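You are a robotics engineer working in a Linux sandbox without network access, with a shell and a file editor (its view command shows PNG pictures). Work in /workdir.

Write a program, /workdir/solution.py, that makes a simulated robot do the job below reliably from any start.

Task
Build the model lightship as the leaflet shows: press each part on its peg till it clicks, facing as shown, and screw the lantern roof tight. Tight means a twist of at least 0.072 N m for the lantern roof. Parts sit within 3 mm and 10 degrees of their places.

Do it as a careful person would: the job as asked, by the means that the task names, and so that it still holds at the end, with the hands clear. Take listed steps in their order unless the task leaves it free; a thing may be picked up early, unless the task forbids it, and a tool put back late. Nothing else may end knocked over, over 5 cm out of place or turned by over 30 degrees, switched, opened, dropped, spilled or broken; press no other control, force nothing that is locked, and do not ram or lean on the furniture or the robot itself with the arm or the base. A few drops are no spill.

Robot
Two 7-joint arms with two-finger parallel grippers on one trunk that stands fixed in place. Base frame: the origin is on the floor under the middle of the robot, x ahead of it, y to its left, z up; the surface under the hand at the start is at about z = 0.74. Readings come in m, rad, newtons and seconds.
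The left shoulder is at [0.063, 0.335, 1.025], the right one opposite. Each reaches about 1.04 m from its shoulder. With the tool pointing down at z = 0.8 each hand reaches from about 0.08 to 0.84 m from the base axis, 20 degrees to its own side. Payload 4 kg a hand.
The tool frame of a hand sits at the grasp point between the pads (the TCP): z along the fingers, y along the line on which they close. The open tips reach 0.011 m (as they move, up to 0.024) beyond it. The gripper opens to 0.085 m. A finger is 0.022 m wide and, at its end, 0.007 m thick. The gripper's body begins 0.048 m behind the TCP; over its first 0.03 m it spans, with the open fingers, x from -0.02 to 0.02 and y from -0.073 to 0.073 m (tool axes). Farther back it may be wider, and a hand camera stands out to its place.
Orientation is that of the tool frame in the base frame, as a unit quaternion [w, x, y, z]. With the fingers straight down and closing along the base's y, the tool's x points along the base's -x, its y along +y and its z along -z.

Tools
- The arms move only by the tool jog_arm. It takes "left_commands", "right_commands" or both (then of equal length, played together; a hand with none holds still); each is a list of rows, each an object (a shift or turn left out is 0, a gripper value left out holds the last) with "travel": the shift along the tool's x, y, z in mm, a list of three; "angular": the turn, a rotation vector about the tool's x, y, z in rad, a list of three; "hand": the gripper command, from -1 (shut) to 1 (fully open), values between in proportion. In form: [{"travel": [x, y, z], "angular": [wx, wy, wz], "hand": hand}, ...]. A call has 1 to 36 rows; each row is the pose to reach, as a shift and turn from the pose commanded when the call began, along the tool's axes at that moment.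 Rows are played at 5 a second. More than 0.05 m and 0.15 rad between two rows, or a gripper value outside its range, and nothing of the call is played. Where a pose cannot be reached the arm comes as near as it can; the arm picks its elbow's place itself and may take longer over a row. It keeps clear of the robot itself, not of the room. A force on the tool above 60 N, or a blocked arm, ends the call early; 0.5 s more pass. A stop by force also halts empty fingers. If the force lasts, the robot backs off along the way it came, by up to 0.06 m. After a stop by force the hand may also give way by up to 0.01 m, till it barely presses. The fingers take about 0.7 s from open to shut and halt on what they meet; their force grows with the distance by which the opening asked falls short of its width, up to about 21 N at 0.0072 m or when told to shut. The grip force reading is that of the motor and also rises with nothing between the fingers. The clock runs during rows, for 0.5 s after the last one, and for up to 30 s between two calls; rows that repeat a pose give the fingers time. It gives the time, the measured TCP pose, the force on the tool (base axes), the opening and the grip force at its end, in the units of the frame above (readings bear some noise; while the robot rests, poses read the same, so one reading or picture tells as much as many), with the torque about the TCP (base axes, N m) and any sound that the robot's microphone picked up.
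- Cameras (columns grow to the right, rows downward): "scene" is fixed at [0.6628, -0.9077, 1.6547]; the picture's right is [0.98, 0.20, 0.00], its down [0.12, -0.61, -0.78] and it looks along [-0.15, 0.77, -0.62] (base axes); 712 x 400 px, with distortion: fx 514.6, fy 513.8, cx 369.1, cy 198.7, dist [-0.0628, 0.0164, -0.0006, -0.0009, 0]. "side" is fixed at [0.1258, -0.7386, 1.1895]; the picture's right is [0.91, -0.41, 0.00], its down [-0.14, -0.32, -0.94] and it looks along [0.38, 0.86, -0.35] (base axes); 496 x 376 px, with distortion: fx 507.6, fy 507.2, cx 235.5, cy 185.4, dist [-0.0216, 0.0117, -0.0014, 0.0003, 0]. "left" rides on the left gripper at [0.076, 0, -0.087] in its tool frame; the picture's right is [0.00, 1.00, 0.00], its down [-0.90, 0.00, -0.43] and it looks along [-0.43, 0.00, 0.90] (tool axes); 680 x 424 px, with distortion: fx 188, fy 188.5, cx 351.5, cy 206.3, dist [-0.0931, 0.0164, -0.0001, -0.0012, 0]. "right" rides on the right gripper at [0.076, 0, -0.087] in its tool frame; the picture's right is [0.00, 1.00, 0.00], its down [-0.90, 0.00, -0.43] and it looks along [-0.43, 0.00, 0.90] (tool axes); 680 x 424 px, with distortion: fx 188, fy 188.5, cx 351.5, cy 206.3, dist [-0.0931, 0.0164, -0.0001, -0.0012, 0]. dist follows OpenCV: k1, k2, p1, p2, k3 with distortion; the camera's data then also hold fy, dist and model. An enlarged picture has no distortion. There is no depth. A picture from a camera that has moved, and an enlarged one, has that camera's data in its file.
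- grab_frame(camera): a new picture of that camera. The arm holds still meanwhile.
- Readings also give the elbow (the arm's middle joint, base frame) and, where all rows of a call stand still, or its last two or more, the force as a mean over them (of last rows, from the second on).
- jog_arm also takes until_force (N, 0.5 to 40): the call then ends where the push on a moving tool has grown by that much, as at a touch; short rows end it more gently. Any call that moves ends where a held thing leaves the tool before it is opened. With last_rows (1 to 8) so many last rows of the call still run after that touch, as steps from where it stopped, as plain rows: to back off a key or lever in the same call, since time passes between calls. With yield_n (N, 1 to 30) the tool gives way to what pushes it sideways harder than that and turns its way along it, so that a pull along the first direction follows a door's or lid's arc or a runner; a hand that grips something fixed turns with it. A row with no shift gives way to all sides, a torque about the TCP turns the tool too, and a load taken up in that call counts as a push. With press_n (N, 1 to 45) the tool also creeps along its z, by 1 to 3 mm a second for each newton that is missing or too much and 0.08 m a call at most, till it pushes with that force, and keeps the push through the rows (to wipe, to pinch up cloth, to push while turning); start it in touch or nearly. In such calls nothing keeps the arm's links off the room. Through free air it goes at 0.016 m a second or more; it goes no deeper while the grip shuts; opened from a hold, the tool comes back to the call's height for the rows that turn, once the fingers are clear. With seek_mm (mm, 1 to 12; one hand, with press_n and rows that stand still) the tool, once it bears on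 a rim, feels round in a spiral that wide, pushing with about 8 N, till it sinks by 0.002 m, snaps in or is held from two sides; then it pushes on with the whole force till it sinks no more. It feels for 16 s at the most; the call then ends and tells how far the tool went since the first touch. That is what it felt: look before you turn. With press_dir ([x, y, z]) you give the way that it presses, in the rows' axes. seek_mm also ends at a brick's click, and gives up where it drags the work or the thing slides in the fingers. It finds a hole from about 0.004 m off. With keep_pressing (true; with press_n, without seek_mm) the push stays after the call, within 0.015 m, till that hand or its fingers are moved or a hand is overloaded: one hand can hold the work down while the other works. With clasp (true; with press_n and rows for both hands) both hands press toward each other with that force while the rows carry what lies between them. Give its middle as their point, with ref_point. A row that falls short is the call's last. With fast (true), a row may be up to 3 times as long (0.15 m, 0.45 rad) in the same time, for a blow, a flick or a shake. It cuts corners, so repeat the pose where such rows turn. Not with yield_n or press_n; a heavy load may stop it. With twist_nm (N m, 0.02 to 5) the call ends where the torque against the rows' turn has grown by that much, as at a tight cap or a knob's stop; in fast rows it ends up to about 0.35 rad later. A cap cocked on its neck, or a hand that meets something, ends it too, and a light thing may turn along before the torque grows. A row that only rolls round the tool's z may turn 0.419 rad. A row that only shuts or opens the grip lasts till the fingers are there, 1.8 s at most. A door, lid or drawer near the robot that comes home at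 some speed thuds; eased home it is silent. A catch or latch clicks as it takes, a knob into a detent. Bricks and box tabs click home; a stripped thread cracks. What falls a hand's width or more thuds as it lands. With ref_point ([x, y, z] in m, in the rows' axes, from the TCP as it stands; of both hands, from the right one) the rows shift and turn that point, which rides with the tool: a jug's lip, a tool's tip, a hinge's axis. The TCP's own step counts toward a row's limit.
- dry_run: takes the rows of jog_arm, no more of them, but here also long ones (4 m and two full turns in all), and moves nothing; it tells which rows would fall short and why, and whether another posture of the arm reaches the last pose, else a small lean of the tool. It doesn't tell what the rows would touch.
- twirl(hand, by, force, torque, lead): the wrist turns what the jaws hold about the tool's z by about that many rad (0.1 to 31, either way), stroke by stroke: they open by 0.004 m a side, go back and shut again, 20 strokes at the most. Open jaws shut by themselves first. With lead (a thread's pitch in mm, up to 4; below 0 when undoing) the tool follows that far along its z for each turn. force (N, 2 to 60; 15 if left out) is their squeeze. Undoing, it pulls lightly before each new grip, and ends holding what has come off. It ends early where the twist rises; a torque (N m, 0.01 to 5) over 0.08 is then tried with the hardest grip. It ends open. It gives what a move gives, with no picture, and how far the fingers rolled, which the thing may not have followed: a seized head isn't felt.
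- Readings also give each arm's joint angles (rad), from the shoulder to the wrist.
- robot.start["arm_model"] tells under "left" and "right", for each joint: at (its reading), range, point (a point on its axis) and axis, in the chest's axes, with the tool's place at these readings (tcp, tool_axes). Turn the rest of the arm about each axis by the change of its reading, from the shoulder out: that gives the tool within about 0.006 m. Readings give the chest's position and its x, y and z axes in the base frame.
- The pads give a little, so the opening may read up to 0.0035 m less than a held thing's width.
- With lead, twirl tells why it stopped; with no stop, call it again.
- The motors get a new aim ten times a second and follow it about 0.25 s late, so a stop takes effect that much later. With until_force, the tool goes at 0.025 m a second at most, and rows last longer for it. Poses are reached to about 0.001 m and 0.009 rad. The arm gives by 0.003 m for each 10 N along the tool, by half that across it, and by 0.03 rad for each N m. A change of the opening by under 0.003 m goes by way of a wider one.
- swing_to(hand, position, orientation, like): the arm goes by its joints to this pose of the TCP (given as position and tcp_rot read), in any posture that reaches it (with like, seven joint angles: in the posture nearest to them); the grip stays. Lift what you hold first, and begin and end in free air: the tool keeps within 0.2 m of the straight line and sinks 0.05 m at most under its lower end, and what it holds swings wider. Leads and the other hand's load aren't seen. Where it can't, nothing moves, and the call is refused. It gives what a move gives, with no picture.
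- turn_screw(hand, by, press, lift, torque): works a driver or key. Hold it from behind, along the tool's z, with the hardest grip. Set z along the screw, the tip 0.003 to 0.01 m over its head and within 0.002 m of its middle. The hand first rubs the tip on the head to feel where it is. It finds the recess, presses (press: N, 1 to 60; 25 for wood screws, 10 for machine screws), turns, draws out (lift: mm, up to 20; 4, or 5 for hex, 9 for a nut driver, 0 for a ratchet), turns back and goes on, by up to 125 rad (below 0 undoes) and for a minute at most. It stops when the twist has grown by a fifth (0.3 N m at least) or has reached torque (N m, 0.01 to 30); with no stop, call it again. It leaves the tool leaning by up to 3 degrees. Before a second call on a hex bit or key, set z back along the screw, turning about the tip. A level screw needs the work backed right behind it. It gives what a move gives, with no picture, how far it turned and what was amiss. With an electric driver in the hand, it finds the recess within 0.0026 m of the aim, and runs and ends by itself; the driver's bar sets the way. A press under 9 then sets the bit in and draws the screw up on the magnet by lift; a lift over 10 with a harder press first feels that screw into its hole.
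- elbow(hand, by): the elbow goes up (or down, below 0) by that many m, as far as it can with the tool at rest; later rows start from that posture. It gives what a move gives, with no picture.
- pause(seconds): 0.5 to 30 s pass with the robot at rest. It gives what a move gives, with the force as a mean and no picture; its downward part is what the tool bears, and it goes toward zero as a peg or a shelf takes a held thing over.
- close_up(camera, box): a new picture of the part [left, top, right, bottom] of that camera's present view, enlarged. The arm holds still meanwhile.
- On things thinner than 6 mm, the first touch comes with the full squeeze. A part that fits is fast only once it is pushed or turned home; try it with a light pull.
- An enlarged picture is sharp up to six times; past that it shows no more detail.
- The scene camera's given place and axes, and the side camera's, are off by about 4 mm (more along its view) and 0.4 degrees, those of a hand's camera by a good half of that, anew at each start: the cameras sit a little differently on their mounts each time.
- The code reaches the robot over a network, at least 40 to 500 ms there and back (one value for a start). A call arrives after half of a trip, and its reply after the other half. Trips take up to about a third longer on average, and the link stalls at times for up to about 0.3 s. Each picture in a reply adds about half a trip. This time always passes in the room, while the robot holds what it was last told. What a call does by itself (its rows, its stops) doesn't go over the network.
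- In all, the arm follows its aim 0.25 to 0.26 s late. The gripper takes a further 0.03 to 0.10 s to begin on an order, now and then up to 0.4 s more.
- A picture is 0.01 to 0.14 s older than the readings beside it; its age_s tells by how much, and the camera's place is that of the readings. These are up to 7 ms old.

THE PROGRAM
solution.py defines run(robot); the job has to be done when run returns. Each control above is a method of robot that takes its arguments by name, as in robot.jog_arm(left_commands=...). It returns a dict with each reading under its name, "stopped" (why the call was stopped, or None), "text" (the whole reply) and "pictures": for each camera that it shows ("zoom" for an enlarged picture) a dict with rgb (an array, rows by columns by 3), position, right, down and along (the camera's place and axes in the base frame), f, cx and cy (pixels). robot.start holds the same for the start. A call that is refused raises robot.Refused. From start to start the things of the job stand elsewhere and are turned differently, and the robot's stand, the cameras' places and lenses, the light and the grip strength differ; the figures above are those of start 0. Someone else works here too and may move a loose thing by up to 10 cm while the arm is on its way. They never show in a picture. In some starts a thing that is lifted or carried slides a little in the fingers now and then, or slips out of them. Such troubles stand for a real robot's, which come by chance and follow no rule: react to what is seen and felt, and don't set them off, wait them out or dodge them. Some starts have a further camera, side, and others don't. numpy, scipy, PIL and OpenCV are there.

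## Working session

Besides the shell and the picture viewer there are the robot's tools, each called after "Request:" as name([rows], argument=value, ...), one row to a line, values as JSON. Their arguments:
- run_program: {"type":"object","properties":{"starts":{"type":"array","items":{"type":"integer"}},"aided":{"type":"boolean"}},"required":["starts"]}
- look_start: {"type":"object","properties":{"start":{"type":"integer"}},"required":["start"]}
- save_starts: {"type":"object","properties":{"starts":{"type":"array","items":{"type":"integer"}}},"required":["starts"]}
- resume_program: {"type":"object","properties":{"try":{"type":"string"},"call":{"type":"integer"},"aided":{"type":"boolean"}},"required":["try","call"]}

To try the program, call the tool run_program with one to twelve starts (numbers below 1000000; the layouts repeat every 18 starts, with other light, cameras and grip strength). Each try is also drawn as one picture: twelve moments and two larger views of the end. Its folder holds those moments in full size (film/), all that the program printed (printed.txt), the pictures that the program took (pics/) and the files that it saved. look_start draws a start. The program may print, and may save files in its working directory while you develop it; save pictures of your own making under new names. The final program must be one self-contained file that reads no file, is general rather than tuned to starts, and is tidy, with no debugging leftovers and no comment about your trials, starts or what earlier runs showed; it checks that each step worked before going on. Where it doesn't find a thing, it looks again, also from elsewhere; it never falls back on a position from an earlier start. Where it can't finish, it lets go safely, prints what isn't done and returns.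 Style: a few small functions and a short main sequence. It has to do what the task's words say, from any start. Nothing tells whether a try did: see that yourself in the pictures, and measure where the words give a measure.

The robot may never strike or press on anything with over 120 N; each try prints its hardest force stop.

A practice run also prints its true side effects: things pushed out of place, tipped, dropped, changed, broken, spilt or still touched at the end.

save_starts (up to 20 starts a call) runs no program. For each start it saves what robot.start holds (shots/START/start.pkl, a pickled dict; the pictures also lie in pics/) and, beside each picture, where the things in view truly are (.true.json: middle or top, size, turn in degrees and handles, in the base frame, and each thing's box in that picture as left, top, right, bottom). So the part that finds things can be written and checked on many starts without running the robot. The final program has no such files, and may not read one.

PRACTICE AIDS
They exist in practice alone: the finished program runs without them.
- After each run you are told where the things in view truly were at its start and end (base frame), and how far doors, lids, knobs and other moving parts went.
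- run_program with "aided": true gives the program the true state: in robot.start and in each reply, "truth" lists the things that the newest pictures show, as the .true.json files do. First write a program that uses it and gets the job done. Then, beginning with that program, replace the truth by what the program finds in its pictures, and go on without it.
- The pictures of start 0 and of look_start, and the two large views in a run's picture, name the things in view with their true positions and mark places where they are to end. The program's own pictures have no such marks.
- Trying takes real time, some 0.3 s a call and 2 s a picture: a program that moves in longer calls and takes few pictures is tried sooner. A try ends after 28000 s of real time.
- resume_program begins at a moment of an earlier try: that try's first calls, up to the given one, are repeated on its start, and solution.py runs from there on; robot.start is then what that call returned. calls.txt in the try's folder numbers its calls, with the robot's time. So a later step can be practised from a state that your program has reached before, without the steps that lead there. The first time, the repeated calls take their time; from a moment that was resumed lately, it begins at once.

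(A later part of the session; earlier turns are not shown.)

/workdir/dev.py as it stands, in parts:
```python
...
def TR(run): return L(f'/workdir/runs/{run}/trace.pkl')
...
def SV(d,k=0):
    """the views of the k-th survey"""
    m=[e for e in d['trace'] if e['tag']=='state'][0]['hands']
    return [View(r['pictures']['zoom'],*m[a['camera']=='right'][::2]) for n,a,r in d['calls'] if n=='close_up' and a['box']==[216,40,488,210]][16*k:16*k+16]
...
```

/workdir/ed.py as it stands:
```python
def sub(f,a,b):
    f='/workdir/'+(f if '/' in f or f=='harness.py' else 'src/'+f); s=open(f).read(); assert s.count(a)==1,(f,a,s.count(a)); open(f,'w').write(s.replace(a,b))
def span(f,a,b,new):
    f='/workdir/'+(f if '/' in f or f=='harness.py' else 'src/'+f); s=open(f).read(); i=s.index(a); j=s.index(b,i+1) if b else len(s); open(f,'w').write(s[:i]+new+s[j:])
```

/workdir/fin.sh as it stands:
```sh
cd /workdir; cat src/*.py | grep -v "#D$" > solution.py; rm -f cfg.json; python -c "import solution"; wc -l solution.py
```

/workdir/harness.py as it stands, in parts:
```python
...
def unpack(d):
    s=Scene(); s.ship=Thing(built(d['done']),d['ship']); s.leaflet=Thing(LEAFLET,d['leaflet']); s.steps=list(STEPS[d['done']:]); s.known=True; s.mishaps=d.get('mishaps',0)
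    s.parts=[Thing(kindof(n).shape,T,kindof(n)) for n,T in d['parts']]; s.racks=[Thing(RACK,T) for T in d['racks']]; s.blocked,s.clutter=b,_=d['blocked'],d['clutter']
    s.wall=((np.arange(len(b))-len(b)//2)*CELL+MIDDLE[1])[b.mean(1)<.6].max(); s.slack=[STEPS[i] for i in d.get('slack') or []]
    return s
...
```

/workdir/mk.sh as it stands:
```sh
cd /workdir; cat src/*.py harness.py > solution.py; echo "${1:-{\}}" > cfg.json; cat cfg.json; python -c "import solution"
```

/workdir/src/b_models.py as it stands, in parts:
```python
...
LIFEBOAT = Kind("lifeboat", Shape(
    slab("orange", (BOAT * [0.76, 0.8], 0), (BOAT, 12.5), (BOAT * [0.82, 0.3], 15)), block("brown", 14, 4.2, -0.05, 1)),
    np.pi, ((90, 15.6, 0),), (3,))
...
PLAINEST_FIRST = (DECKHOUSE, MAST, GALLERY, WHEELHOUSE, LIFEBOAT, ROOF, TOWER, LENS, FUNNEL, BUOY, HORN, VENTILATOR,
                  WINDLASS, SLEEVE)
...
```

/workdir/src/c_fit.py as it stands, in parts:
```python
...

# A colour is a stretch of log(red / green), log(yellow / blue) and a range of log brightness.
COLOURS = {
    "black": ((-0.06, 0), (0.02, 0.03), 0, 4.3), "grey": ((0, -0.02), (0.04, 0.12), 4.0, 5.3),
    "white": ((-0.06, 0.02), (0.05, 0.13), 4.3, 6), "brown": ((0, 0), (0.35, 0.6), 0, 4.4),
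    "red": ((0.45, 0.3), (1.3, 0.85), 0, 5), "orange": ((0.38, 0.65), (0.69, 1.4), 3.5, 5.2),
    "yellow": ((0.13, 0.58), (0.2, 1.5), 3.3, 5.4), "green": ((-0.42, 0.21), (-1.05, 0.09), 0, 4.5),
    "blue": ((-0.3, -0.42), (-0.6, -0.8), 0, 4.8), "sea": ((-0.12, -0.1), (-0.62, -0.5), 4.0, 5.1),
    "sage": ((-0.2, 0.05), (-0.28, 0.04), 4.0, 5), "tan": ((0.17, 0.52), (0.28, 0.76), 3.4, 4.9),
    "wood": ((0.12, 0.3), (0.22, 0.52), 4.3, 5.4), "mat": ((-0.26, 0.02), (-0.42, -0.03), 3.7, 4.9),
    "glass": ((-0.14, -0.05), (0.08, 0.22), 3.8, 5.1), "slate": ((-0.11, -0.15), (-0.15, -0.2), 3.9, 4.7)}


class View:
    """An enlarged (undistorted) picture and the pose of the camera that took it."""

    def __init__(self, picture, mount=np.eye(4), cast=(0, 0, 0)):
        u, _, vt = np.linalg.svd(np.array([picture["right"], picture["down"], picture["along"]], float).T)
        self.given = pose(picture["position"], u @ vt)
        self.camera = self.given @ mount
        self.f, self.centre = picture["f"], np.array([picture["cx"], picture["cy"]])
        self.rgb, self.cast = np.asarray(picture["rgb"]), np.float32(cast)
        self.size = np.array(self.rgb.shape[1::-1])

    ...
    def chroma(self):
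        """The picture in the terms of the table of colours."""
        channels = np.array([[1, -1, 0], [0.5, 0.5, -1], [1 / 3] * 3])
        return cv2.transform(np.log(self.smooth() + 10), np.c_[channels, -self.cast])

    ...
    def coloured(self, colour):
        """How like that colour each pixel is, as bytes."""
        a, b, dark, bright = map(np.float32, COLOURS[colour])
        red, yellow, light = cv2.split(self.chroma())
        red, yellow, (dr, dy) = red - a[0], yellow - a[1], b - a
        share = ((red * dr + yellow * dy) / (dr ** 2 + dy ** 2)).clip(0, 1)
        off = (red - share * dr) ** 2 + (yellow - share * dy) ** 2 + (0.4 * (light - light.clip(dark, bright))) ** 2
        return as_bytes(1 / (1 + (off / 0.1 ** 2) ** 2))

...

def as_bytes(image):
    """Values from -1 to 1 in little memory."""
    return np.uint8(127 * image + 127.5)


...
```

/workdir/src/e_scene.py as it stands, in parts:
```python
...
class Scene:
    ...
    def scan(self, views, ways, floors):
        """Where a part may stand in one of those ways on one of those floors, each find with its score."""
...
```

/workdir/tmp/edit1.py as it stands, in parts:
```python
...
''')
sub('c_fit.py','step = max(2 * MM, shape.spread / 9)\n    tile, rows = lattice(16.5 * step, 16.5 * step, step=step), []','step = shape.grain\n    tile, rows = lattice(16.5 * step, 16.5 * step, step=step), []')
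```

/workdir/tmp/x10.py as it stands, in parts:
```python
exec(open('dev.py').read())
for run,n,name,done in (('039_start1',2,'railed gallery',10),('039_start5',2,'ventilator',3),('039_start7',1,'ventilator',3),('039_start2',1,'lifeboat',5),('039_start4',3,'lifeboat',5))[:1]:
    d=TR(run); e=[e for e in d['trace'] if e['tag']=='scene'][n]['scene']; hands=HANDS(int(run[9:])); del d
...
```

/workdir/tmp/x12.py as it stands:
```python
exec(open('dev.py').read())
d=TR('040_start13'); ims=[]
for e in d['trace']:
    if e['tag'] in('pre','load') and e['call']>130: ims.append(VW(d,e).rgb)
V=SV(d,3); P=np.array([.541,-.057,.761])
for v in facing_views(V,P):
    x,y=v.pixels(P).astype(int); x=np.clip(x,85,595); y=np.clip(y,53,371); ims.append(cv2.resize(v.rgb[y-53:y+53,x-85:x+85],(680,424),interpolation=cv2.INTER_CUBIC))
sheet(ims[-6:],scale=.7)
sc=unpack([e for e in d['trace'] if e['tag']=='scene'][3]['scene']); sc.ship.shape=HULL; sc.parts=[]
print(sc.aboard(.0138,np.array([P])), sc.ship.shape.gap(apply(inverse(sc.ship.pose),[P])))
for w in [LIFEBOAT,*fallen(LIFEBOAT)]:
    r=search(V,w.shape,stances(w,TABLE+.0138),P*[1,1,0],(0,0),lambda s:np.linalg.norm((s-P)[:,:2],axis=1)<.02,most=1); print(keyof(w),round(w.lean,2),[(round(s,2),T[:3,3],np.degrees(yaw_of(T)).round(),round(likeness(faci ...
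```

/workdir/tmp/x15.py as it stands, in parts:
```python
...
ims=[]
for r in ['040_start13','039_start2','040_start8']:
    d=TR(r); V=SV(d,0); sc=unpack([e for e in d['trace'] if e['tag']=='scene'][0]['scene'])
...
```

View /workdir/v/t.png

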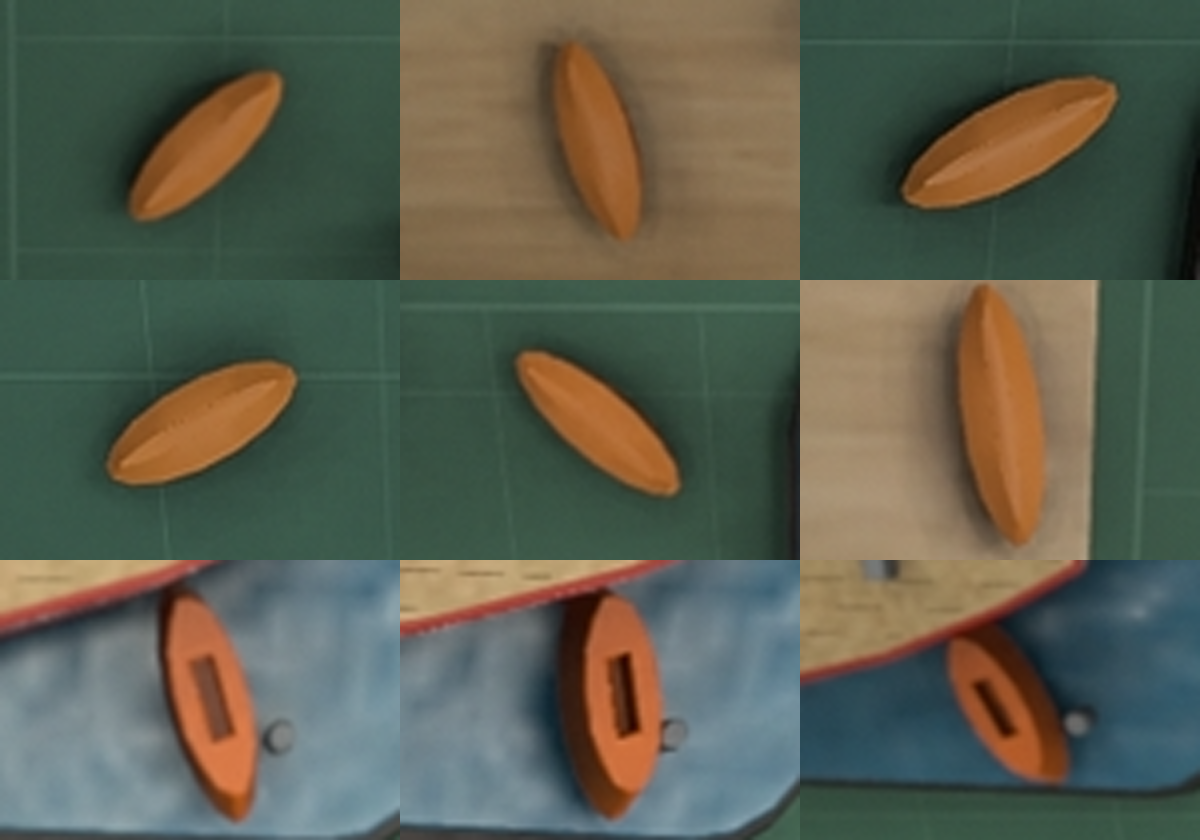

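```bash
cd /workdir && export OMP_NUM_THREADS=1 OPENBLAS_NUM_THREADS=1 && rm -rf src_old8 && cp -r src src_old8 && cat > tmp/ed1.py <<'E'
from ed import *
sub('c_fit.py','''# A colour is a stretch of log(red / green), log(yellow / blue) and a range of log brightness.''','''# A colour is a line through some tints (log of red / green and of yellow / blue) and a range of log brightness.''')
sub('c_fit.py','''"orange": ((0.38, 0.65), (0.69, 1.4), 3.5, 5.2),''','''"orange": ((0.66, 0.95), (0.52, 0.64), (0.38, 0.65), (0.69, 1.4), 3.5, 5.2),''')
sub('c_fit.py','''        a, b, dark, bright = map(np.float32, COLOURS[colour])
        red, yellow, light = cv2.split(self.chroma())
        red, yellow, (dr, dy) = red - a[0], yellow - a[1], b - a
        share = ((red * dr + yellow * dy) / (dr ** 2 + dy ** 2)).clip(0, 1)
        off = (red - share * dr) ** 2 + (yellow - share * dy) ** 2 + (0.4 * (light - light.clip(dark, bright))) ** 2
''','''        *tints, dark, bright = map(np.float32, COLOURS[colour])
        red, yellow, light = cv2.split(self.chroma())
        off = np.min([off_line(red - a[0], yellow - a[1], *(b - a)) for a, b in zip(tints, tints[1:])], 0)
        off += (0.4 * (light - light.clip(dark, bright))) ** 2
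''')
sub('c_fit.py','''def as_bytes(image):''','''def off_line(x, y, dx, dy):
    """The squared distances of the points from the line that runs from the origin to (dx, dy)."""
    share = ((x * dx + y * dy) / (dx ** 2 + dy ** 2)).clip(0, 1)
    return (x - share * dx) ** 2 + (y - share * dy) ** 2


def as_bytes(image):''')
E
cat ed.py; PYTHONPATH=. python tmp/ed1.py && time python tmp/x12.py; grep -n "propped\|\.lean" src/*.py | grep -v "^src/b_models\|^src/f_plan"; cat src/h_work.py src/z_main.py
```

```text
def sub(f,a,b):
    f='/workdir/'+(f if '/' in f or f=='harness.py' else 'src/'+f); s=open(f).read(); assert s.count(a)==1,(f,a,s.count(a)); open(f,'w').write(s.replace(a,b))
def span(f,a,b,new):
    f='/workdir/'+(f if '/' in f or f=='harness.py' else 'src/'+f); s=open(f).read(); i=s.index(a); j=s.index(b,i+1) if b else len(s); open(f,'w').write(s[:i]+new+s[j:])
[ True] 0.0072242231560672235
lifeboat 0.0 [(np.float64(0.51), array([ 0.539, -0.058,  0.754]), np.float64(22.0), np.float64(0.51))]
('lifeboat', 0) 1.16 [(np.float64(0.37), array([ 0.54 , -0.059,  0.754]), np.float64(-71.0), np.float64(0.37))]
('lifeboat', 1) 1.2 [(np.float64(0.52), array([ 0.542, -0.058,  0.754]), np.float64(110.0), np.float64(0.52))]
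('lifeboat', 2) 1.2 [(np.float64(0.39), array([ 0.542, -0.058,  0.754]), np.float64(-75.0), np.float64(0.39))]
('lifeboat', 3) 0.41 [(np.float64(0.4), array([ 0.542, -0.056,  0.754]), np.float64(-157.0), np.float64(0.42))]
src/e_scene.py:112:        return (0.8 if way.lean else 1) * 0.85 ** sum(move.part.kind is way for move in self.flops)
src/e_scene.py:144:        strayed = find.kind.lean or find.pose[2, 3] > TABLE + 0.01 or any(
src/e_scene.py:188:        if way.propped:
src/g_look.py:47:    if part.kind.lean:  # a fallen part looks much alike in several poses, so the present one gets a head start


# ---------------------------------------------------------------- handling parts

# Where to try a part on its peg, in mm toward the camera and across: the camera judges the first less well.
TRIALS = [(0, 0), (0, 0), (0.7, 0), (-0.7, 0), (0, 0.6), (0, -0.6), (1.4, 0), (-1.4, 0), (0, 1.2), (0, -1.2)]


def pick_up(hand, part, grasp, may_touch):
    """Grip the part and lift it; returns how well the picture of it in the fingers bears out its pose."""
    tool = part.pose @ grasp.tool
    hand.grasp = grasp
    if not hand.move(raised(tool, 0.03), tool, **GENTLY):
        hand.settle(tool, within=MM)
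    elif may_touch and hand.tool[2, 3] < tool[2, 3] + 12 * MM:
        hand.move(raised(hand.tool, 2 * MM))
    else:
        raise Mishap(f"the fingers met something beside the {part.kind.name}")
    hand.grip(0)
    trace("grip", hand=hand, tool=tool)  #D
    if not grasp.widths[0] < hand.opening < grasp.widths[1]:
        raise Mishap(f"the fingers missed the {part.kind.name}")
    view = hand.look(part.box(5 * MM))
    hand.hold(part, part.pose)
    score = sight_load(hand, view)[1]
    if hand.move(raised(hand.tool, 0.02), **GENTLY):
        let_go(hand)
        raise Mishap(f"the {part.kind.name} does not come free")
    return score


def let_go(hand):
    """Open the fingers and draw them off upward."""
    grasp, hand.part, hand.grasp = hand.grasp, None, None
    hand.grip(grasp.opening)
    hand.move(raised(hand.tool, 0.05), step=15 * MM)


def set_down(hand, scene, goals):
    """Put the held part down on the table, in the handiest of those poses."""
    part, kind = hand.part, scene.steps[0][0]
    for _ in range(2):
        goal = best_stance(hand.grasp, goals, scene.obstacles(part))[1]
        travel(hand, scene, raised(goal, 0.05) @ inverse(hand.held))
        if not has_swung(hand, hand.look(part.box(25 * MM))):
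            break
    for _ in range(3):
        hand.move(raised(goal, -8 * MM) @ inverse(hand.held), step=2 * MM, until_force=3)
        trace("down", hand=hand, goal=goal)  #D
        if part.pose[2, 3] < goal[2, 3] + 4 * MM:
            break
    let_go(hand)
    part.pose = upright([*apply(part.pose, part.shape.centre)[:2], TABLE], yaw_of(goal))
    if lean_of(goal) > 0.1:
        part.kind, part.shape = kind, kind.shape


def free_hands(hands, scene):
    """Put down whatever the hands still hold, and draw them off."""
    for hand in hands:
        if hand.part and hand.opening > 2 * MM:
            spot = scene.free_spot(np.array([0.38, 0.12 * hand.sign, TABLE]), hand.part)
            set_down(hand, scene, [upright(spot, yaw) for yaw in YAWS])
        elif hand.grasp:
            scene.parts = [part for part in scene.parts if part is not hand.part]
            let_go(hand)


def viewpoint(hand, scene, goal):
    """A pose over the seat from which both the held part and its peg can be seen."""
    peg, points = scene.peg(), scene.obstacles(hand.part)
    top = apply(goal, peg.corners[peg.corners[:, 2] > peg.high[2] - 0.1 * MM])
    back = -upright((0, 0, 0), yaw_of(goal @ inverse(hand.held)))[:3, 0]
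    poses = [raised(pose(back * behind * MM) @ goal, peg.high[2] + rise * MM)
             for rise, behind in ((20, 0), (32, 0), (32, 15), (45, 30))]
    for T in poses:
        tool = T @ inverse(hand.held)
        if not hand.part.shape.hides(apply(inverse(T), top), (inverse(T) @ tool @ CAMERA)[:3, 3], 3 * MM).any():
            if T is poses[0] or clearance(hand, tool, points) > 8 * MM:
                return tool
    return poses[0] @ inverse(hand.held)


def aim(hand, scene):
    """Bring the held part over its peg and look at the two; returns the part's goal, or None if it needs a new grip."""
    part = hand.part
    for _ in range(3):
        cost, stance = best_stance(hand.grasp, alike(part.kind, scene.seat()), scene.obstacles(part))
        if cost == np.inf:
            return None
        spin = inverse(scene.seat()) @ stance
        travel(hand, scene, viewpoint(hand, scene, stance))
        view = hand.look(np.vstack([part.box(4 * MM), Thing(scene.peg(), scene.seat()).box(12 * MM)]))
        if not sits_firm(hand, view):
            print(f"the {part.kind.name} has slid in the fingers")
            return None
        if sight_ship(hand, scene, view, [hand.fingers(), (part.shape, part.pose)]) > 0.3:
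            return scene.seat() @ spin
        hand.move(raised(hand.tool, max(scene.skyline(part) + 0.03 - part.pose[2, 3], 0)))
        scene.find_ship([hand.look(scene.ship.box(0.05))], scene.ship.pose, 0.12, 0.8)
    raise Mishap("the ship is not where it was")


def feel_down(hand, goal, top, enough):
    """Lower the held part between two heights over its goal, trying round about if it catches; returns its spot."""
    ahead = upright((0, 0, 0), yaw_of(hand.tool))[:3, :2]
    for trial in TRIALS:
        spot = pose(ahead @ trial * MM) @ goal
        above = raised(spot, top) @ inverse(hand.held)
        hand.move(pose([*above[:2, 3], max(above[2, 3], hand.tool[2, 3])], above[:3, :3]), above, **GENTLY)
        hand.settle(above, hand.held[:3, 3])
        trace("above", hand=hand, goal=goal, trial=trial)  #D
        hand.move(raised(above, enough - 2.5 * MM - top), step=0.8 * MM, until_force=6)
        trace("push", hand=hand, goal=goal, force=6)  #D
        if hand.part.pose[2, 3] < goal[2, 3] + enough or "snap" in hand.heard:
            return spot
        hand.move(raised(hand.tool, 2 * MM))
    raise Mishap(f"the {hand.part.kind.name} does not go down its peg")


def press_home(hand):
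    """Push the held part on till it clicks, with a fresh grip for each new push."""
    for force in (10, 14, 18, 22):
        hand.move(raised(hand.tool, -12 * MM), step=MM, until_force=force)
        trace("push", hand=hand, goal=None, force=force)  #D
        if hand.heard.endswith("snap"):
            return
        hand.grip(hand.opening + 5 * MM)
        hand.grip(0)
    if "snap" not in hand.heard:
        raise Mishap(f"the {hand.part.kind.name} does not click")


def screw_tight(hand):
    """Set the roof on its thread, take it from as straight above as the arm can, and turn it till it is tight."""
    hand.move(raised(hand.tool, -6 * MM), step=MM, until_force=6)
    rim, hand.part = apply(hand.part.pose, [0, 0, 4.5 * MM]), None
    hand.grip(hand.grasp.opening)
    heading = hand.bearing(hand.tool)[0]
    tools = (pose(rim, pointing(heading, tilt)) @ pose([0, 0, -0.014]) for tilt in np.arange(0, 0.1, 0.01))
    hand.move(min(tools, key=lambda tool: max(hand.strain(tool), 0.98)), step=5 * MM)
    trace("plumb", hand=hand)  #D
    turned = 0
    for _ in range(4):
        stopped = hand.note(hand.robot.twirl(hand=hand.side, by=8 * np.pi, force=15, torque=0.11, lead=0.7))
        turned += hand.reply["fingers rolled"]
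        trace("twirl", hand=hand)  #D
        if "torque" in (stopped or ""):
            print("the lantern roof is tight" if turned > 2 * np.pi else "not done: the lantern roof binds at once")
            return
    print("not done: the lantern roof does not get tight")


def mount(hand, scene):
    """Fit the held part to the ship; returns whether it sits there."""
    part, goal, length = hand.part, aim(hand, scene), scene.peg().high[2]
    if goal is None:
        return False
    hand.heard = ""
    goal = feel_down(hand, goal, length + 1.5 * MM, length - 2.4 * MM)
    if part.kind is ROOF:
        screw_tight(hand)
    elif part.kind in SLIDING:
        feel_down(hand, goal, 8 * MM, 1.3 * MM)
    elif part.kind is DECKHOUSE or part.kind not in CROWNS:
        press_home(hand)
    let_go(hand)
    if sight_seated(hand, scene, part) < 0.12 and "snap" not in hand.heard:
        raise Mishap(f"the {part.kind.name} is not on its seat")
    print(f"the {part.kind.name}", "has clicked home" if "snap" in hand.heard else "is on its seat")
    scene.slack = left_slack(scene.steps[0], hand.heard)
    scene.build(part)
    return True


def left_slack(step, heard):
    """What still needs pressing after those sounds: a pop is the deckhouse springing loose under one of its parts."""
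    if heard.endswith("pop"):
        print("the deckhouse has sprung loose")
    return [STEPS[1]] * heard.endswith("pop") + [step] * (step[0] in CROWNS and "snap" not in heard)


def press_slack(hands, scene):
    """Press with the finger tips on a part that sits on its peg; returns whether all has clicked."""
    kind, spot = scene.slack[0]
    (opening, middle, height), place = CROWNS[kind], scene.ship.pose @ pose(np.multiply(spot, MM))
    crown = replace(kind, grips=((90, opening, middle), (0, opening, middle)), heights=(height + 9,))
    part = Thing(kind.shape, place, kind)
    move = plan_move(grasps(crown, hands, spares=[0]), part, place, alike(kind, place), scene.obstacles())
    if not move.part:
        raise Mishap(f"the {kind.name} is out of reach")
    hand, tool = move.grasp.hand, move.goal @ move.grasp.tool
    park([other for other in hands if other is not hand], scene)
    travel(hand, scene, raised(tool, 0.03), move.grasp.opening)
    hand.heard = ""
    hand.move(tool, **GENTLY)
    for force in (8, 14, 20):
        if not hand.heard:
            hand.move(raised(tool, -20 * MM), step=1.2 * MM, until_force=force)
            trace("tap", hand=hand, tool=tool, force=force)  #D
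    hand.move(raised(hand.tool, 0.04), step=15 * MM)
    if not hand.heard:
        raise Mishap(f"the {kind.name} does not click")
    if "snap" in hand.heard:
        print(f"the {kind.name} has clicked home")
    scene.slack[:1] = left_slack(scene.slack[0], hand.heard)
    return not scene.slack


def fetch_next(hands, scene):
    """Make one move with the next part; returns whether that has mounted it."""
    move = plan(hands, scene)
    trace("plan", move=move, scene=scene)  #D
    part, hand = move.part, move.grasp.hand
    park([other for other in hands if other is not hand], scene)
    part.pose = move.start
    travel(hand, scene, over(part, move.grasp), move.grasp.opening)
    if not sight_part(hand, scene, part):
        return False
    scene.flops.append(move)  # until it has ended well
    if pick_up(hand, part, move.grasp, may_touch=not move.final) < 0.11 and move.final:
        print(f"the {part.kind.name} does not lie the way it seemed to")
        return False
    mounted = mount(hand, scene) if move.final else set_down(hand, scene, [move.goal])
    scene.flops.pop()
    return bool(mounted)


# ---------------------------------------------------------------- the job

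MOST_MISHAPS = 7


def persist(robot, hands, scene, task, goes):
    """Give a task several goes, with a fresh look after each mishap; returns whether it got done."""
    for _ in range(goes):
        try:
            free_hands(hands, scene)
            if not scene.known:
                look_around(hands, scene)
            checkpoint(hands, scene)  #D
            if task(hands, scene):
                return True
        except (Mishap, robot.Refused, ValueError) as mishap:
            print(mishap)
            scene.known, scene.mishaps = False, scene.mishaps + 1
            trace("mishap", hands=hands, scene=scene)  #D
            if scene.mishaps > MOST_MISHAPS:
                break
    return False


def build(robot, hands, scene):
    """Work through the leaflet's steps, and say what is left undone."""
    while scene.steps and persist(robot, hands, scene, fetch_next, 20):
        if scene.slack and not persist(robot, hands, scene, press_slack, 5):
            print("not clicked home:", ", ".join(kind.name for kind, _ in scene.slack))
    if scene.steps:
        print("not mounted:", ", ".join(kind.name for kind, _ in scene.steps))


def stand_clear(robot, hands, scene):
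    """Put down what the hands hold and take them away from the work."""
    for _ in range(3):
        with suppress(Mishap, robot.Refused, ValueError):
            free_hands(hands, scene)
            return park(hands, scene)


def run(robot):
    hands, scene = [Hand(robot, "left"), Hand(robot, "right")], Scene()
    for hand in reversed(hands):
        hand.unfold()
    build(robot, hands, scene)
    stand_clear(robot, hands, scene)
real	0m2.944s
user	0m2.823s
sys	0m0.120s
```

```bash
cd /workdir && cat src/g_look.py; cat src/d_hand.py
```

```text
# ---------------------------------------------------------------- looking

LANES = {"left": (0.37, 0.15), "right": (-0.29, -0.07)}
STATIONS = [(0.28, 0), (0.43, 0), (0.57, 0.05), (0.69, 0.2)]


def survey(hand, inward):
    """Pictures of the hand's half of the table from above; the first round also calibrates its camera."""
    pictures, pads = [], []
    for (way, y), k in product(zip((1, -1), LANES[hand.side]), range(len(STATIONS))):
        x, tilt = STATIONS[::way][k]
        if hand.move(pose([x, y - hand.sign * inward, 1.06], pointing(0, tilt))):
            hand.move(hand.home)
        pictures.append(hand.shoot([216, 40, 488, 210]))
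        if hand.mount is None and way == 1 and k > 1:
            pads.append(hand.shoot([251, 215, 451, 340]))
    if pads:
        hand.calibrate(pictures, pads)
    hand.move(hand.home)
    hand.unfold()
    return [View(picture, hand.mount, hand.cast) for picture in pictures]


def look_around(hands, scene):
    """Find the ship and the loose parts, from other places after each mishap."""
    park(hands, scene)
    scene.take_stock([view for hand in hands for view in survey(hand, 0.025 * (scene.mishaps % 3))])
    trace("scene", scene=scene)  #D


def over(part, grasp):
    """The pose from which to look at a part before taking it and after letting it go."""
    tool = part.pose @ grasp.tool
    return raised(tool, max(50 * MM, part.pose[2, 3] + part.shape.high[2] - tool[2, 3] + 35 * MM))


def sight_part(hand, scene, part):
    """Take a close look at a loose part and correct its pose; returns whether it was much as expected."""
    (x, y, z), covers = part.pose[:3, 3], [hand.fingers(), *scene.covers(part)]
    view, finds = hand.look(part.box(15 * MM)), []
    for way in {part.kind, *scene.ways(scene.steps[0][0])}:
        finds += [(score, way, T) for score, T in search(
            [view], way.shape, stances(way, z), np.array([x, y, 0]), (0, 0),
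            lambda spots: scene.suits(way, spots, part) | (z > TABLE + 0.01), covers, 2)]
    if part.kind.lean:  # a fallen part looks much alike in several poses, so the present one gets a head start
        score, T = polish([view], part.shape, part.pose, 8 * MM, 0.2 * bool(part.kind.period), covers)
        finds.append((1.15 * score, part.kind, T))
    found = [(score * scene.odds(way) * (1.1 if way is part.kind else 1)
              * len(seen_edges(view, way.shape, T, covers, 999)) ** 0.5, way, T)
             for score, way, T in finds if score > 0.19 * 0.9 ** scene.mishaps]
    trace("pre", hand=hand, view=view, part=part, found=found)  #D
    if not found:
        scene.false_finds.append(part)
        raise Mishap(f"the {part.kind.name} is not where it was")
    _, way, T = max(found, key=itemgetter(0))
    T = min(alike(way, T), key=lambda other: np.linalg.norm(difference(other, part.pose)))
    expected = way is part.kind and np.linalg.norm(difference(T, part.pose) / np.repeat([5 * MM, 0.2], 3)) < 1
    part.kind, part.shape, part.pose = way, way.shape, T
    return expected


def sight_load(hand, view):
    """Correct the pose of the held part; returns how far it had slid, and how well the view bears it out."""
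    part, covers, axes = hand.part, [hand.fingers()], upright((0, 0, 0), yaw_of(hand.tool))[:3, :3]
    firmness = leeway((1, 1, 0.02), (0.002, 0.002, 0.05 if part.kind.period else 1e-4), axes)
    T = sweep([view], part.shape, part.pose, (4 * MM, MM), 0.1 * bool(part.kind.period), covers, axes)
    T = fit([view], part.shape, T, firmness, covers, MM)
    trace("load", hand=hand, view=view, part=part, T=T, covers=covers)  #D
    shift = np.linalg.norm((T - part.pose)[:3, 3])
    hand.hold(part, T)
    return shift, likeness([view], part.shape, T, covers)


def has_swung(hand, view):
    """Whether the held part has swung between the fingers, which shows on tall parts only; if so, correct its pose."""
    part, covers, axes = hand.part, [hand.fingers()], upright((0, 0, 0), yaw_of(hand.tool))[:3, :3]
    if part.shape.high[2] < 40 * MM:
        return False
    swings = [hand.tool @ pose(turn=(0, angle, 0)) @ hand.held for angle in np.linspace(-0.48, 0.48, 13)]
    guesses = [sweep([view], part.shape, T, (10 * MM, MM), 0, covers, axes) for T in swings]
    T = max(guesses, key=lambda guess: likeness([view], part.shape, guess, covers))
    T = fit([view], part.shape, T, leeway((1, 1, 0.02), (0.002, 0.05, 1e-4), axes), covers, MM)
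    trace("swing", hand=hand, view=view, part=part, T=T, covers=covers)  #D
    swung = np.linalg.norm(difference(T, part.pose)[3:]) > 0.055
    if swung:
        hand.hold(part, T)
    return swung


def sits_firm(hand, view):
    """Whether the held part still sits in the fingers as it did."""
    if has_swung(hand, view):
        return False
    shift, score = sight_load(hand, view)
    return shift < 1.3 * MM and score > 0.18


def sight_peg(view, scene, covers):
    """Where the seat is by the look of its peg alone; the nearer to the expected place, the likelier."""
    seat, peg, shifts = scene.seat(), scene.peg(), lattice(3 * MM, 3 * MM, step=0.3 * MM)
    covers = [*covers, (scene.around_seat(peg=False), raised(seat, -0.6 * MM))]
    scores = match([view], peg, seat, shifts, 0.4 * MM, covers) / (1 + (shifts ** 2).sum(1) / (2.5 * MM) ** 2)
    rough = pose(shifts[scores.argmax()]) @ seat
    return fit([view], peg, rough, leeway((0.3, 0.3, 0.02), (1e-4,) * 3), covers, 0.8 * MM)


def sight_ship(hand, scene, view, covers):
    """Correct the pose of the ship, going by the next peg above all; returns how well the view bears it out."""
    ship, firmness = scene.ship, leeway((2, 2, 0.02), (1e-4, 1e-4, 0.003))
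    before = scene.seat()  #D
    rough = sweep([view], ship.shape, ship.pose, (6 * MM, 6 * MM), 0, covers)
    ship.pose = fit([view], ship.shape, rough, firmness, covers, MM)
    score, seat = likeness([view], ship.shape, ship.pose, covers), sight_peg(view, scene, covers)
    trace("ship", hand=hand, view=view, scene=scene, before=before, peg=seat, covers=covers)  #D
    ship.pose = seat @ inverse(scene.seat()) @ ship.pose
    return score


def sight_seated(hand, scene, part):
    """Correct the pose of the ship after a part was put on; returns how well that part shows on its seat."""
    view, covers = hand.look(Thing(part.shape, scene.seat()).box(15 * MM)), [hand.fingers()]
    whole = Shape(*scene.ship.shape.solids, *shifted(part.shape.solids, scene.steps[0][1]))
    rough = sweep([view], whole, scene.ship.pose, (5 * MM, 5 * MM), 0, covers)
    scene.ship.pose = fit([view], whole, rough, leeway((2, 2, 0.02), (1e-4, 1e-4, 0.003)), covers, MM)
    trace("after", hand=hand, view=view, scene=scene, part=part, covers=covers)  #D
    return likeness([view], part.shape, scene.seat(), [*covers, (scene.ship.shape, scene.ship.pose)])


# ---------------------------------------------------------------- moving a hand

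UPPER_ARM, FOREARM, WRIST_TO_TCP, FULL_OPENING = 0.421, 0.314, 0.309, 0.085
CAMERA = pose([0.0758, 0, -0.0868], [-0.3488, -0.3488, 1.5427])
TUCK = [0.2, 0, 0.4, 0, -0.3, 0, 0.2]  # a change of the joints that swivels the elbow to the right


class Mishap(Exception):
    """Something did not go as planned, and calls for a fresh look and another go."""


def pointing(heading, tilt=0.0):
    """The tool pointing down with its camera toward the heading, the fingers tilted that way."""
    return Rotation.from_euler("ZXY", [heading, np.pi, tilt]).as_matrix()


def raised(T, by):
    return pose(T[:3, 3] + [0, 0, by], T[:3, :3])


class Hand:
    """One arm with its gripper, its camera and the part that it holds."""

    def __init__(self, robot, side):
        self.robot, self.side, self.sign = robot, side, 1 if side == "left" else -1
        self.shoulder = np.array(robot.start["chest position"]) + robot.start["arm_model"][side]["point"][1]
        self.home, self.other_home = (pose([0.36, 0.36 * s - 0.02, 1.08], pointing(0)) for s in (self.sign, -self.sign))
        self.lens, self.mount, self.cast, self.bias = robot.start["pictures"][side], None, None, np.zeros(6)
        self.part, self.held, self.grasp, self.heard = None, None, None, ""
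        self.note(robot.start)

    def note(self, reply):
        """Take in the readings of a reply; returns why the call was stopped, or None."""
        w, x, y, z = reply[self.side + "_tcp_rot"]
        self.reading = pose(reply[self.side + "_position"], Rotation.from_quat([x, y, z, w]).as_matrix())
        self.opening, self.reply = reply[self.side + "_opening"], reply
        self.heard += str(reply.get("heard") or "")
        if self.part:
            self.part.pose = self.tool @ self.held
            if self.opening < 2 * MM:
                raise Mishap(f"the {self.part.kind.name} slipped out of the fingers")
        return reply["stopped"]

    @property
    def tool(self):
        return nudged(self.reading, self.bias)

    def hold(self, part, T):
        """Take note that the hand holds this part, at that pose."""
        self.part, part.pose, self.held = part, T, inverse(self.tool) @ T
        self.grasp.tool = inverse(self.held)

    def fingers(self):
        return fingers(round(self.opening / MM)), self.tool

    def bearing(self, tool):
        """The direction from the shoulder to the wrist, and the wrist's offset from the shoulder."""
        arm = apply(tool, [0, 0, -WRIST_TO_TCP]) - self.shoulder
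        return np.arctan2(arm[1], arm[0]), arm

    def forearm(self, tool):
        """The forearm's axes in this pose, with the elbow up."""
        bearing, arm = self.bearing(tool)
        span = np.linalg.norm(arm)
        bend = np.arccos(np.clip((FOREARM ** 2 + span ** 2 - UPPER_ARM ** 2) / (2 * FOREARM * span), -1, 1))
        return Rotation.from_euler("ZY", [bearing, bend - np.arcsin(arm[2] / span)]).as_matrix()

    def strain(self, tool):
        """How near the arm is to a limit, or to the other arm at its home, in this pose: 1 and more is too much."""
        x, y, z = (self.forearm(tool).T @ tool[:3, :3]).T
        arm, other = self.bearing(tool)[1], (self.other_home[:3, 3] - self.shoulder)[:2]
        apart = min(np.linalg.norm(other - arm[:2] * min(1, other @ arm[:2] / (arm[:2] @ arm[:2]))),
                    np.linalg.norm((self.other_home - tool)[:2, 3]))
        flex, twist, roll = np.arccos(z[0]), np.arctan2(z[1], -z[2]), np.arctan2(y[0], x[0])
        return max(abs(np.linalg.norm(arm) - 0.495) / 0.232, abs(flex - 1.05) / 0.92, abs(twist) / 1.3,
                   abs(roll) / 2.75, 0.23 / (apart + MM), 0.2 / max(arm[0] + self.shoulder[0], MM))

    def swing(self, tool, like):
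        """Go to the pose by the joints, in the posture nearest to those angles, if the arm can."""
        x, y, z, w = Rotation.from_matrix(tool[:3, :3]).as_quat().tolist()
        with suppress(self.robot.Refused):
            self.note(self.robot.swing_to(
                hand=self.side, position=tool[:3, 3].tolist(), orientation=[w, x, y, z], like=like))

    def unfold(self):
        """Swing home, into the posture with the elbow up; an elbow that stands far out is raised first."""
        if self.sign * (self.reply[self.side + "_elbow"][1] - self.shoulder[1]) > 0.1:
            self.note(self.robot.elbow(hand=self.side, by=0.2))
        self.swing(self.home, [0.15 + 0.05 * self.sign, 0.2, 0.1 + 0.1 * self.sign, 1.6, 0, 1.35, 0])

    def mind_elbow(self, ahead, wall):
        """Tuck the elbow in if it would near the wall on the left in that pose; raise it if it has swung aside."""
        top, top_ahead = (apply(T, [0, 0, -WRIST_TO_TCP]) - FOREARM * self.forearm(T)[:, 0] for T in (self.tool, ahead))
        aside, spare = self.reply[self.side + "_elbow"] - top, wall - 0.115 - top_ahead[1]
        if aside[1] > spare:
            self.swing(self.reading, np.add(self.reply[self.side + "_joint angles"], TUCK).tolist())
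            trace("tuck", hand=self, aside=aside, top=top)  #D
        elif np.linalg.norm(aside) > 0.11 and spare > 0:
            self.note(self.robot.elbow(hand=self.side, by=0.2))

    def between(self, a, b, step=45 * MM):
        """Poses along the straight way from a to b; the wrist rolls the way round that it can."""
        ends = []
        for T in (a, b):
            axis = np.cross([0, 0, -1], T[:3, 2])
            lean = axis / np.sinc(np.arccos(np.clip(-T[2, 2], -1, 1)) / np.pi)
            bearing = self.bearing(T)[0]
            ends.append(np.r_[T[:3, 3], lean, bearing + wrap(yaw_of(pose(turn=-lean) @ T) - bearing)])
        change = ends[1] - ends[0]
        count = int(max(np.linalg.norm(change[:3]) / step, np.linalg.norm(change[3:]) / 0.12)) + 1
        return [pose(p[:3], p[3:6]) @ pose(turn=pointing(p[6])) for p in np.linspace(*ends, count + 1)[1:]]

    def through(self, stops, step=45 * MM):
        """Poses along the way from the first of the stops through the others."""
        return [stops[0], *(T for a, b in zip(stops, stops[1:]) for T in self.between(a, b, step))]

    def play(self, poses, opening=None, **options):
        """Go through the poses, a row each; returns why the arm stopped early, or None."""
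        grip = {} if opening is None else {"hand": float(np.clip(2 * opening / FULL_OPENING - 1, -1, 1))}
        for first in range(0, len(poses), 21):
            steps = [inverse(self.tool) @ T for T in poses[first:first + 21]]
            rows = [{"travel": (T[:3, 3] / MM).tolist(), "angular": rotvec(T).tolist(), **grip} for T in steps]
            if self.note(self.robot.jog_arm(**{self.side + "_commands": rows}, **options)):
                return self.reply["stopped"]
            if np.linalg.norm((self.tool - poses[first + len(rows) - 1])[:3, 3]) > 15 * MM:
                return "it fell short"
        return None

    def move(self, *targets, opening=None, step=45 * MM, **options):
        poses = []
        for a, b in zip((self.tool, *targets), targets):
            poses += self.between(a, b, step) + [b]
        return self.play(poses, opening, **options)

    def settle(self, target, point=(0, 0, 0), within=0.4 * MM):
        """Edge toward the target until that point of the tool stands over its place."""
        for _ in range(3):
            error = apply(target, point) - apply(self.tool, point)
            if np.linalg.norm(error[:2]) < within:
                break
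            self.play([pose(0.45 * error) @ self.tool])

    def grip(self, opening):
        self.play([self.tool], opening)

    def shoot(self, box):
        return self.robot.close_up(camera=self.side, box=box)["pictures"]["zoom"]

    def look(self, points):
        """An enlarged picture that takes in the points, with the arm at rest."""
        self.note(self.robot.pause(seconds=0.5))
        lens = self.lens
        q = apply(inverse(self.tool @ CAMERA @ self.mount), points)
        q = (q[:, :2] / q[:, 2:].clip(0.02)).clip(-1.6, 1.6)
        r2 = (q ** 2).sum(1, keepdims=True)
        pixels = q * (1 + lens["dist"][0] * r2 + lens["dist"][1] * r2 ** 2) * lens["f"] + [lens["cx"], lens["cy"]]
        size = np.array(lens["rgb"].shape[1::-1])
        half = size * np.clip((np.ptp(pixels, axis=0) / size).max(), 1 / 6, 0.9) / 2
        middle = ((pixels.min(0) + pixels.max(0)) / 2).clip(half, size - 1 - half)
        view = View(self.shoot(np.r_[middle - half, middle + half].round().astype(int).tolist()), self.mount, self.cast)
        self.bias = difference(view.given @ inverse(CAMERA), self.reading)
        self.note(self.reply | {"heard": None})
        return view

    def calibrate(self, of_table, of_fingers):
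        """Learn the camera's colour cast from the green mat, and how it sits on its mount from the open fingers."""
        chroma = np.vstack([View(picture).chroma()[::4, ::4].reshape(-1, 3) for picture in of_table])
        green = chroma[(chroma[:, 0] < -0.2) & (chroma[:, 1] - chroma[:, 0] > 0.2), :2]
        self.cast = (*(np.median(green, 0) - [-0.345, -0.005]), 0) if len(green) > 3000 else (0, 0, 0)
        views = [View(picture) for picture in of_fingers]
        for view in views:
            view.camera = CAMERA
        shifts = lattice(9 * MM, 9 * MM, 9 * MM, step=MM)
        T = pose(shifts[edge_match(views, OPEN_PADS, np.eye(4), shifts, 0.7 * MM, ()).argmax()])
        T = fit(views, OPEN_PADS, T, leeway((3, 3, 3), (0.003,) * 3), reach=MM)
        self.mount = inverse(T @ CAMERA) @ CAMERA
```

```bash
cd /workdir && export OMP_NUM_THREADS=1 OPENBLAS_NUM_THREADS=1 && cat > tmp/ed1.py <<'E'
from ed import *
span('c_fit.py','COLOURS = {','\n\nclass View','''COLOURS = {
    "black": ((-0.06, 0), (0.02, 0.03), 0, 4.3), "grey": ((0, -0.02), (0.04, 0.12), 4.0, 5.3),
    "white": ((-0.06, 0.02), (0.05, 0.13), 4.3, 6), "brown": ((0, 0), (0.35, 0.6), 0, 4.4),
    "red": ((0.45, 0.3), (1.3, 0.85), 0, 5), "tan": ((0.17, 0.52), (0.28, 0.76), 3.4, 4.9),
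    "orange": ((0.66, 0.95), (0.52, 0.64), (0.38, 0.65), (0.69, 1.4), 3.5, 5.2),
    "yellow": ((0.13, 0.58), (0.2, 1.5), 3.3, 5.4), "green": ((-0.42, 0.21), (-1.05, 0.09), 0, 4.5),
    "blue": ((-0.3, -0.42), (-0.6, -0.8), 0, 4.8), "sea": ((-0.12, -0.1), (-0.62, -0.5), 4.0, 5.1),
    "sage": ((-0.2, 0.05), (-0.28, 0.04), 4.0, 5), "glass": ((-0.14, -0.05), (0.08, 0.22), 3.8, 5.1),
    "wood": ((0.12, 0.3), (0.22, 0.52), 4.3, 5.4), "mat": ((-0.26, 0.02), (-0.42, -0.03), 3.7, 4.9),
    "slate": ((-0.11, -0.15), (-0.15, -0.2), 3.9, 4.7)}
''')
E
PYTHONPATH=. python tmp/ed1.py && cat > tmp/x16.py <<'E'
exec(open('dev.py').read())
import copy
new=COLOURS['orange']; old=((0.38, 0.65), (0.69, 1.4), 3.5, 5.2)
for r in ['040_start13','039_start2','040_start8','039_start7','040_start15','039_start1','040_start3','040_start6','039_start10','039_start4','039_start5','040_start11']:
    d=TR(r); out=[]
    for c in (old,new):
        COLOURS['orange']=c
        V=SV(d,0); sc=unpack([e for e in d['trace'] if e['tag']=='scene'][0]['scene'])
        sc.parts=[p for p in sc.parts if PLAINEST_FIRST.index(p.kind)<4]
        out.append(sorted([round(float(s),2) for s,p in sc.scan(V,[LIFEBOAT],[0])],reverse=True))
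    print(r,out)
E
timeout 500 python tmp/x16.py; bash mk.sh '{}' && bash allfake.sh 3 9 2>&1 | tail -8; bash fin.sh; python tmp/lint.py | tail -8
```

```text
040_start13 [[0.91, 0.85], [0.91, 0.85]]
039_start2 [[0.9, 0.88], [0.9, 0.88]]
040_start8 [[0.91, 0.69, 0.17, 0.03], [0.91, 0.69, 0.17, 0.03]]
039_start7 [[0.88, 0.71, 0.29, 0.04], [0.88, 0.71, 0.29, 0.04]]
040_start15 [[0.93, 0.81, 0.18, 0.05], [0.93, 0.81, 0.18, 0.05]]
039_start1 [[0.86, 0.8, 0.24, 0.14], [0.86, 0.8, 0.24, 0.24]]
040_start3 [[0.87, 0.84, 0.3, 0.24], [0.87, 0.84, 0.3, 0.24]]
040_start6 [[0.93, 0.84, 0.3], [0.93, 0.84, 0.3]]
039_start10 [[0.88, 0.83, 0.2, 0.05], [0.88, 0.83, 0.2, 0.05]]
039_start4 [[0.87, 0.79, 0.29, 0.18], [0.87, 0.79, 0.29, 0.18]]
039_start5 [[0.87, 0.81, 0.34, 0.17], [0.87, 0.81, 0.34, 0.17]]
040_start11 [[0.89, 0.87, 0.26, 0.23], [0.89, 0.87, 0.26, 0.23]]
{}
the lantern roof is on its seat
== 14 buoy call 404 t 676.1 real 16 right final cost 0.1 tilt 0.0 w [18.0 32.0] head 15.0 11.0 at [463.0 -213.0]
the buoy has clicked home
== 15 mast call 425 t 710.0 real 17 right final cost 4.1 tilt 16.0 w [12.0 26.0] head 15.0 41.0 at [607.5 -240.4]
the mast has clicked home
== 16 mast call 448 t 747.9 real 19 right final cost 0.0 tilt 0.0 w [12.0 26.0] head 15.0 26.0 at [543.6 -240.3]
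the mast has clicked home
calls 474 t 795.9 real 20 cpu 20 {'jog_arm': 0, 'close_up': 0, 'pause': 0, 'twirl': 0, 'swing_to': 0, 'elbow': 0} max elbow y 0.3540822526844708
1739 solution.py
attr once find_parts
attr once finds
attr once is_stranger
attr once layer
attr once map_table
attr once ranked
attr once skin_points
120 [(25, 'search'), (24, 'press_slack'), (22, 'sight_part'), (22, 'holds'), (20, 'plan_via'), (20, 'pick_up'), (20, 'mount'), (20, 'map_table')]
```

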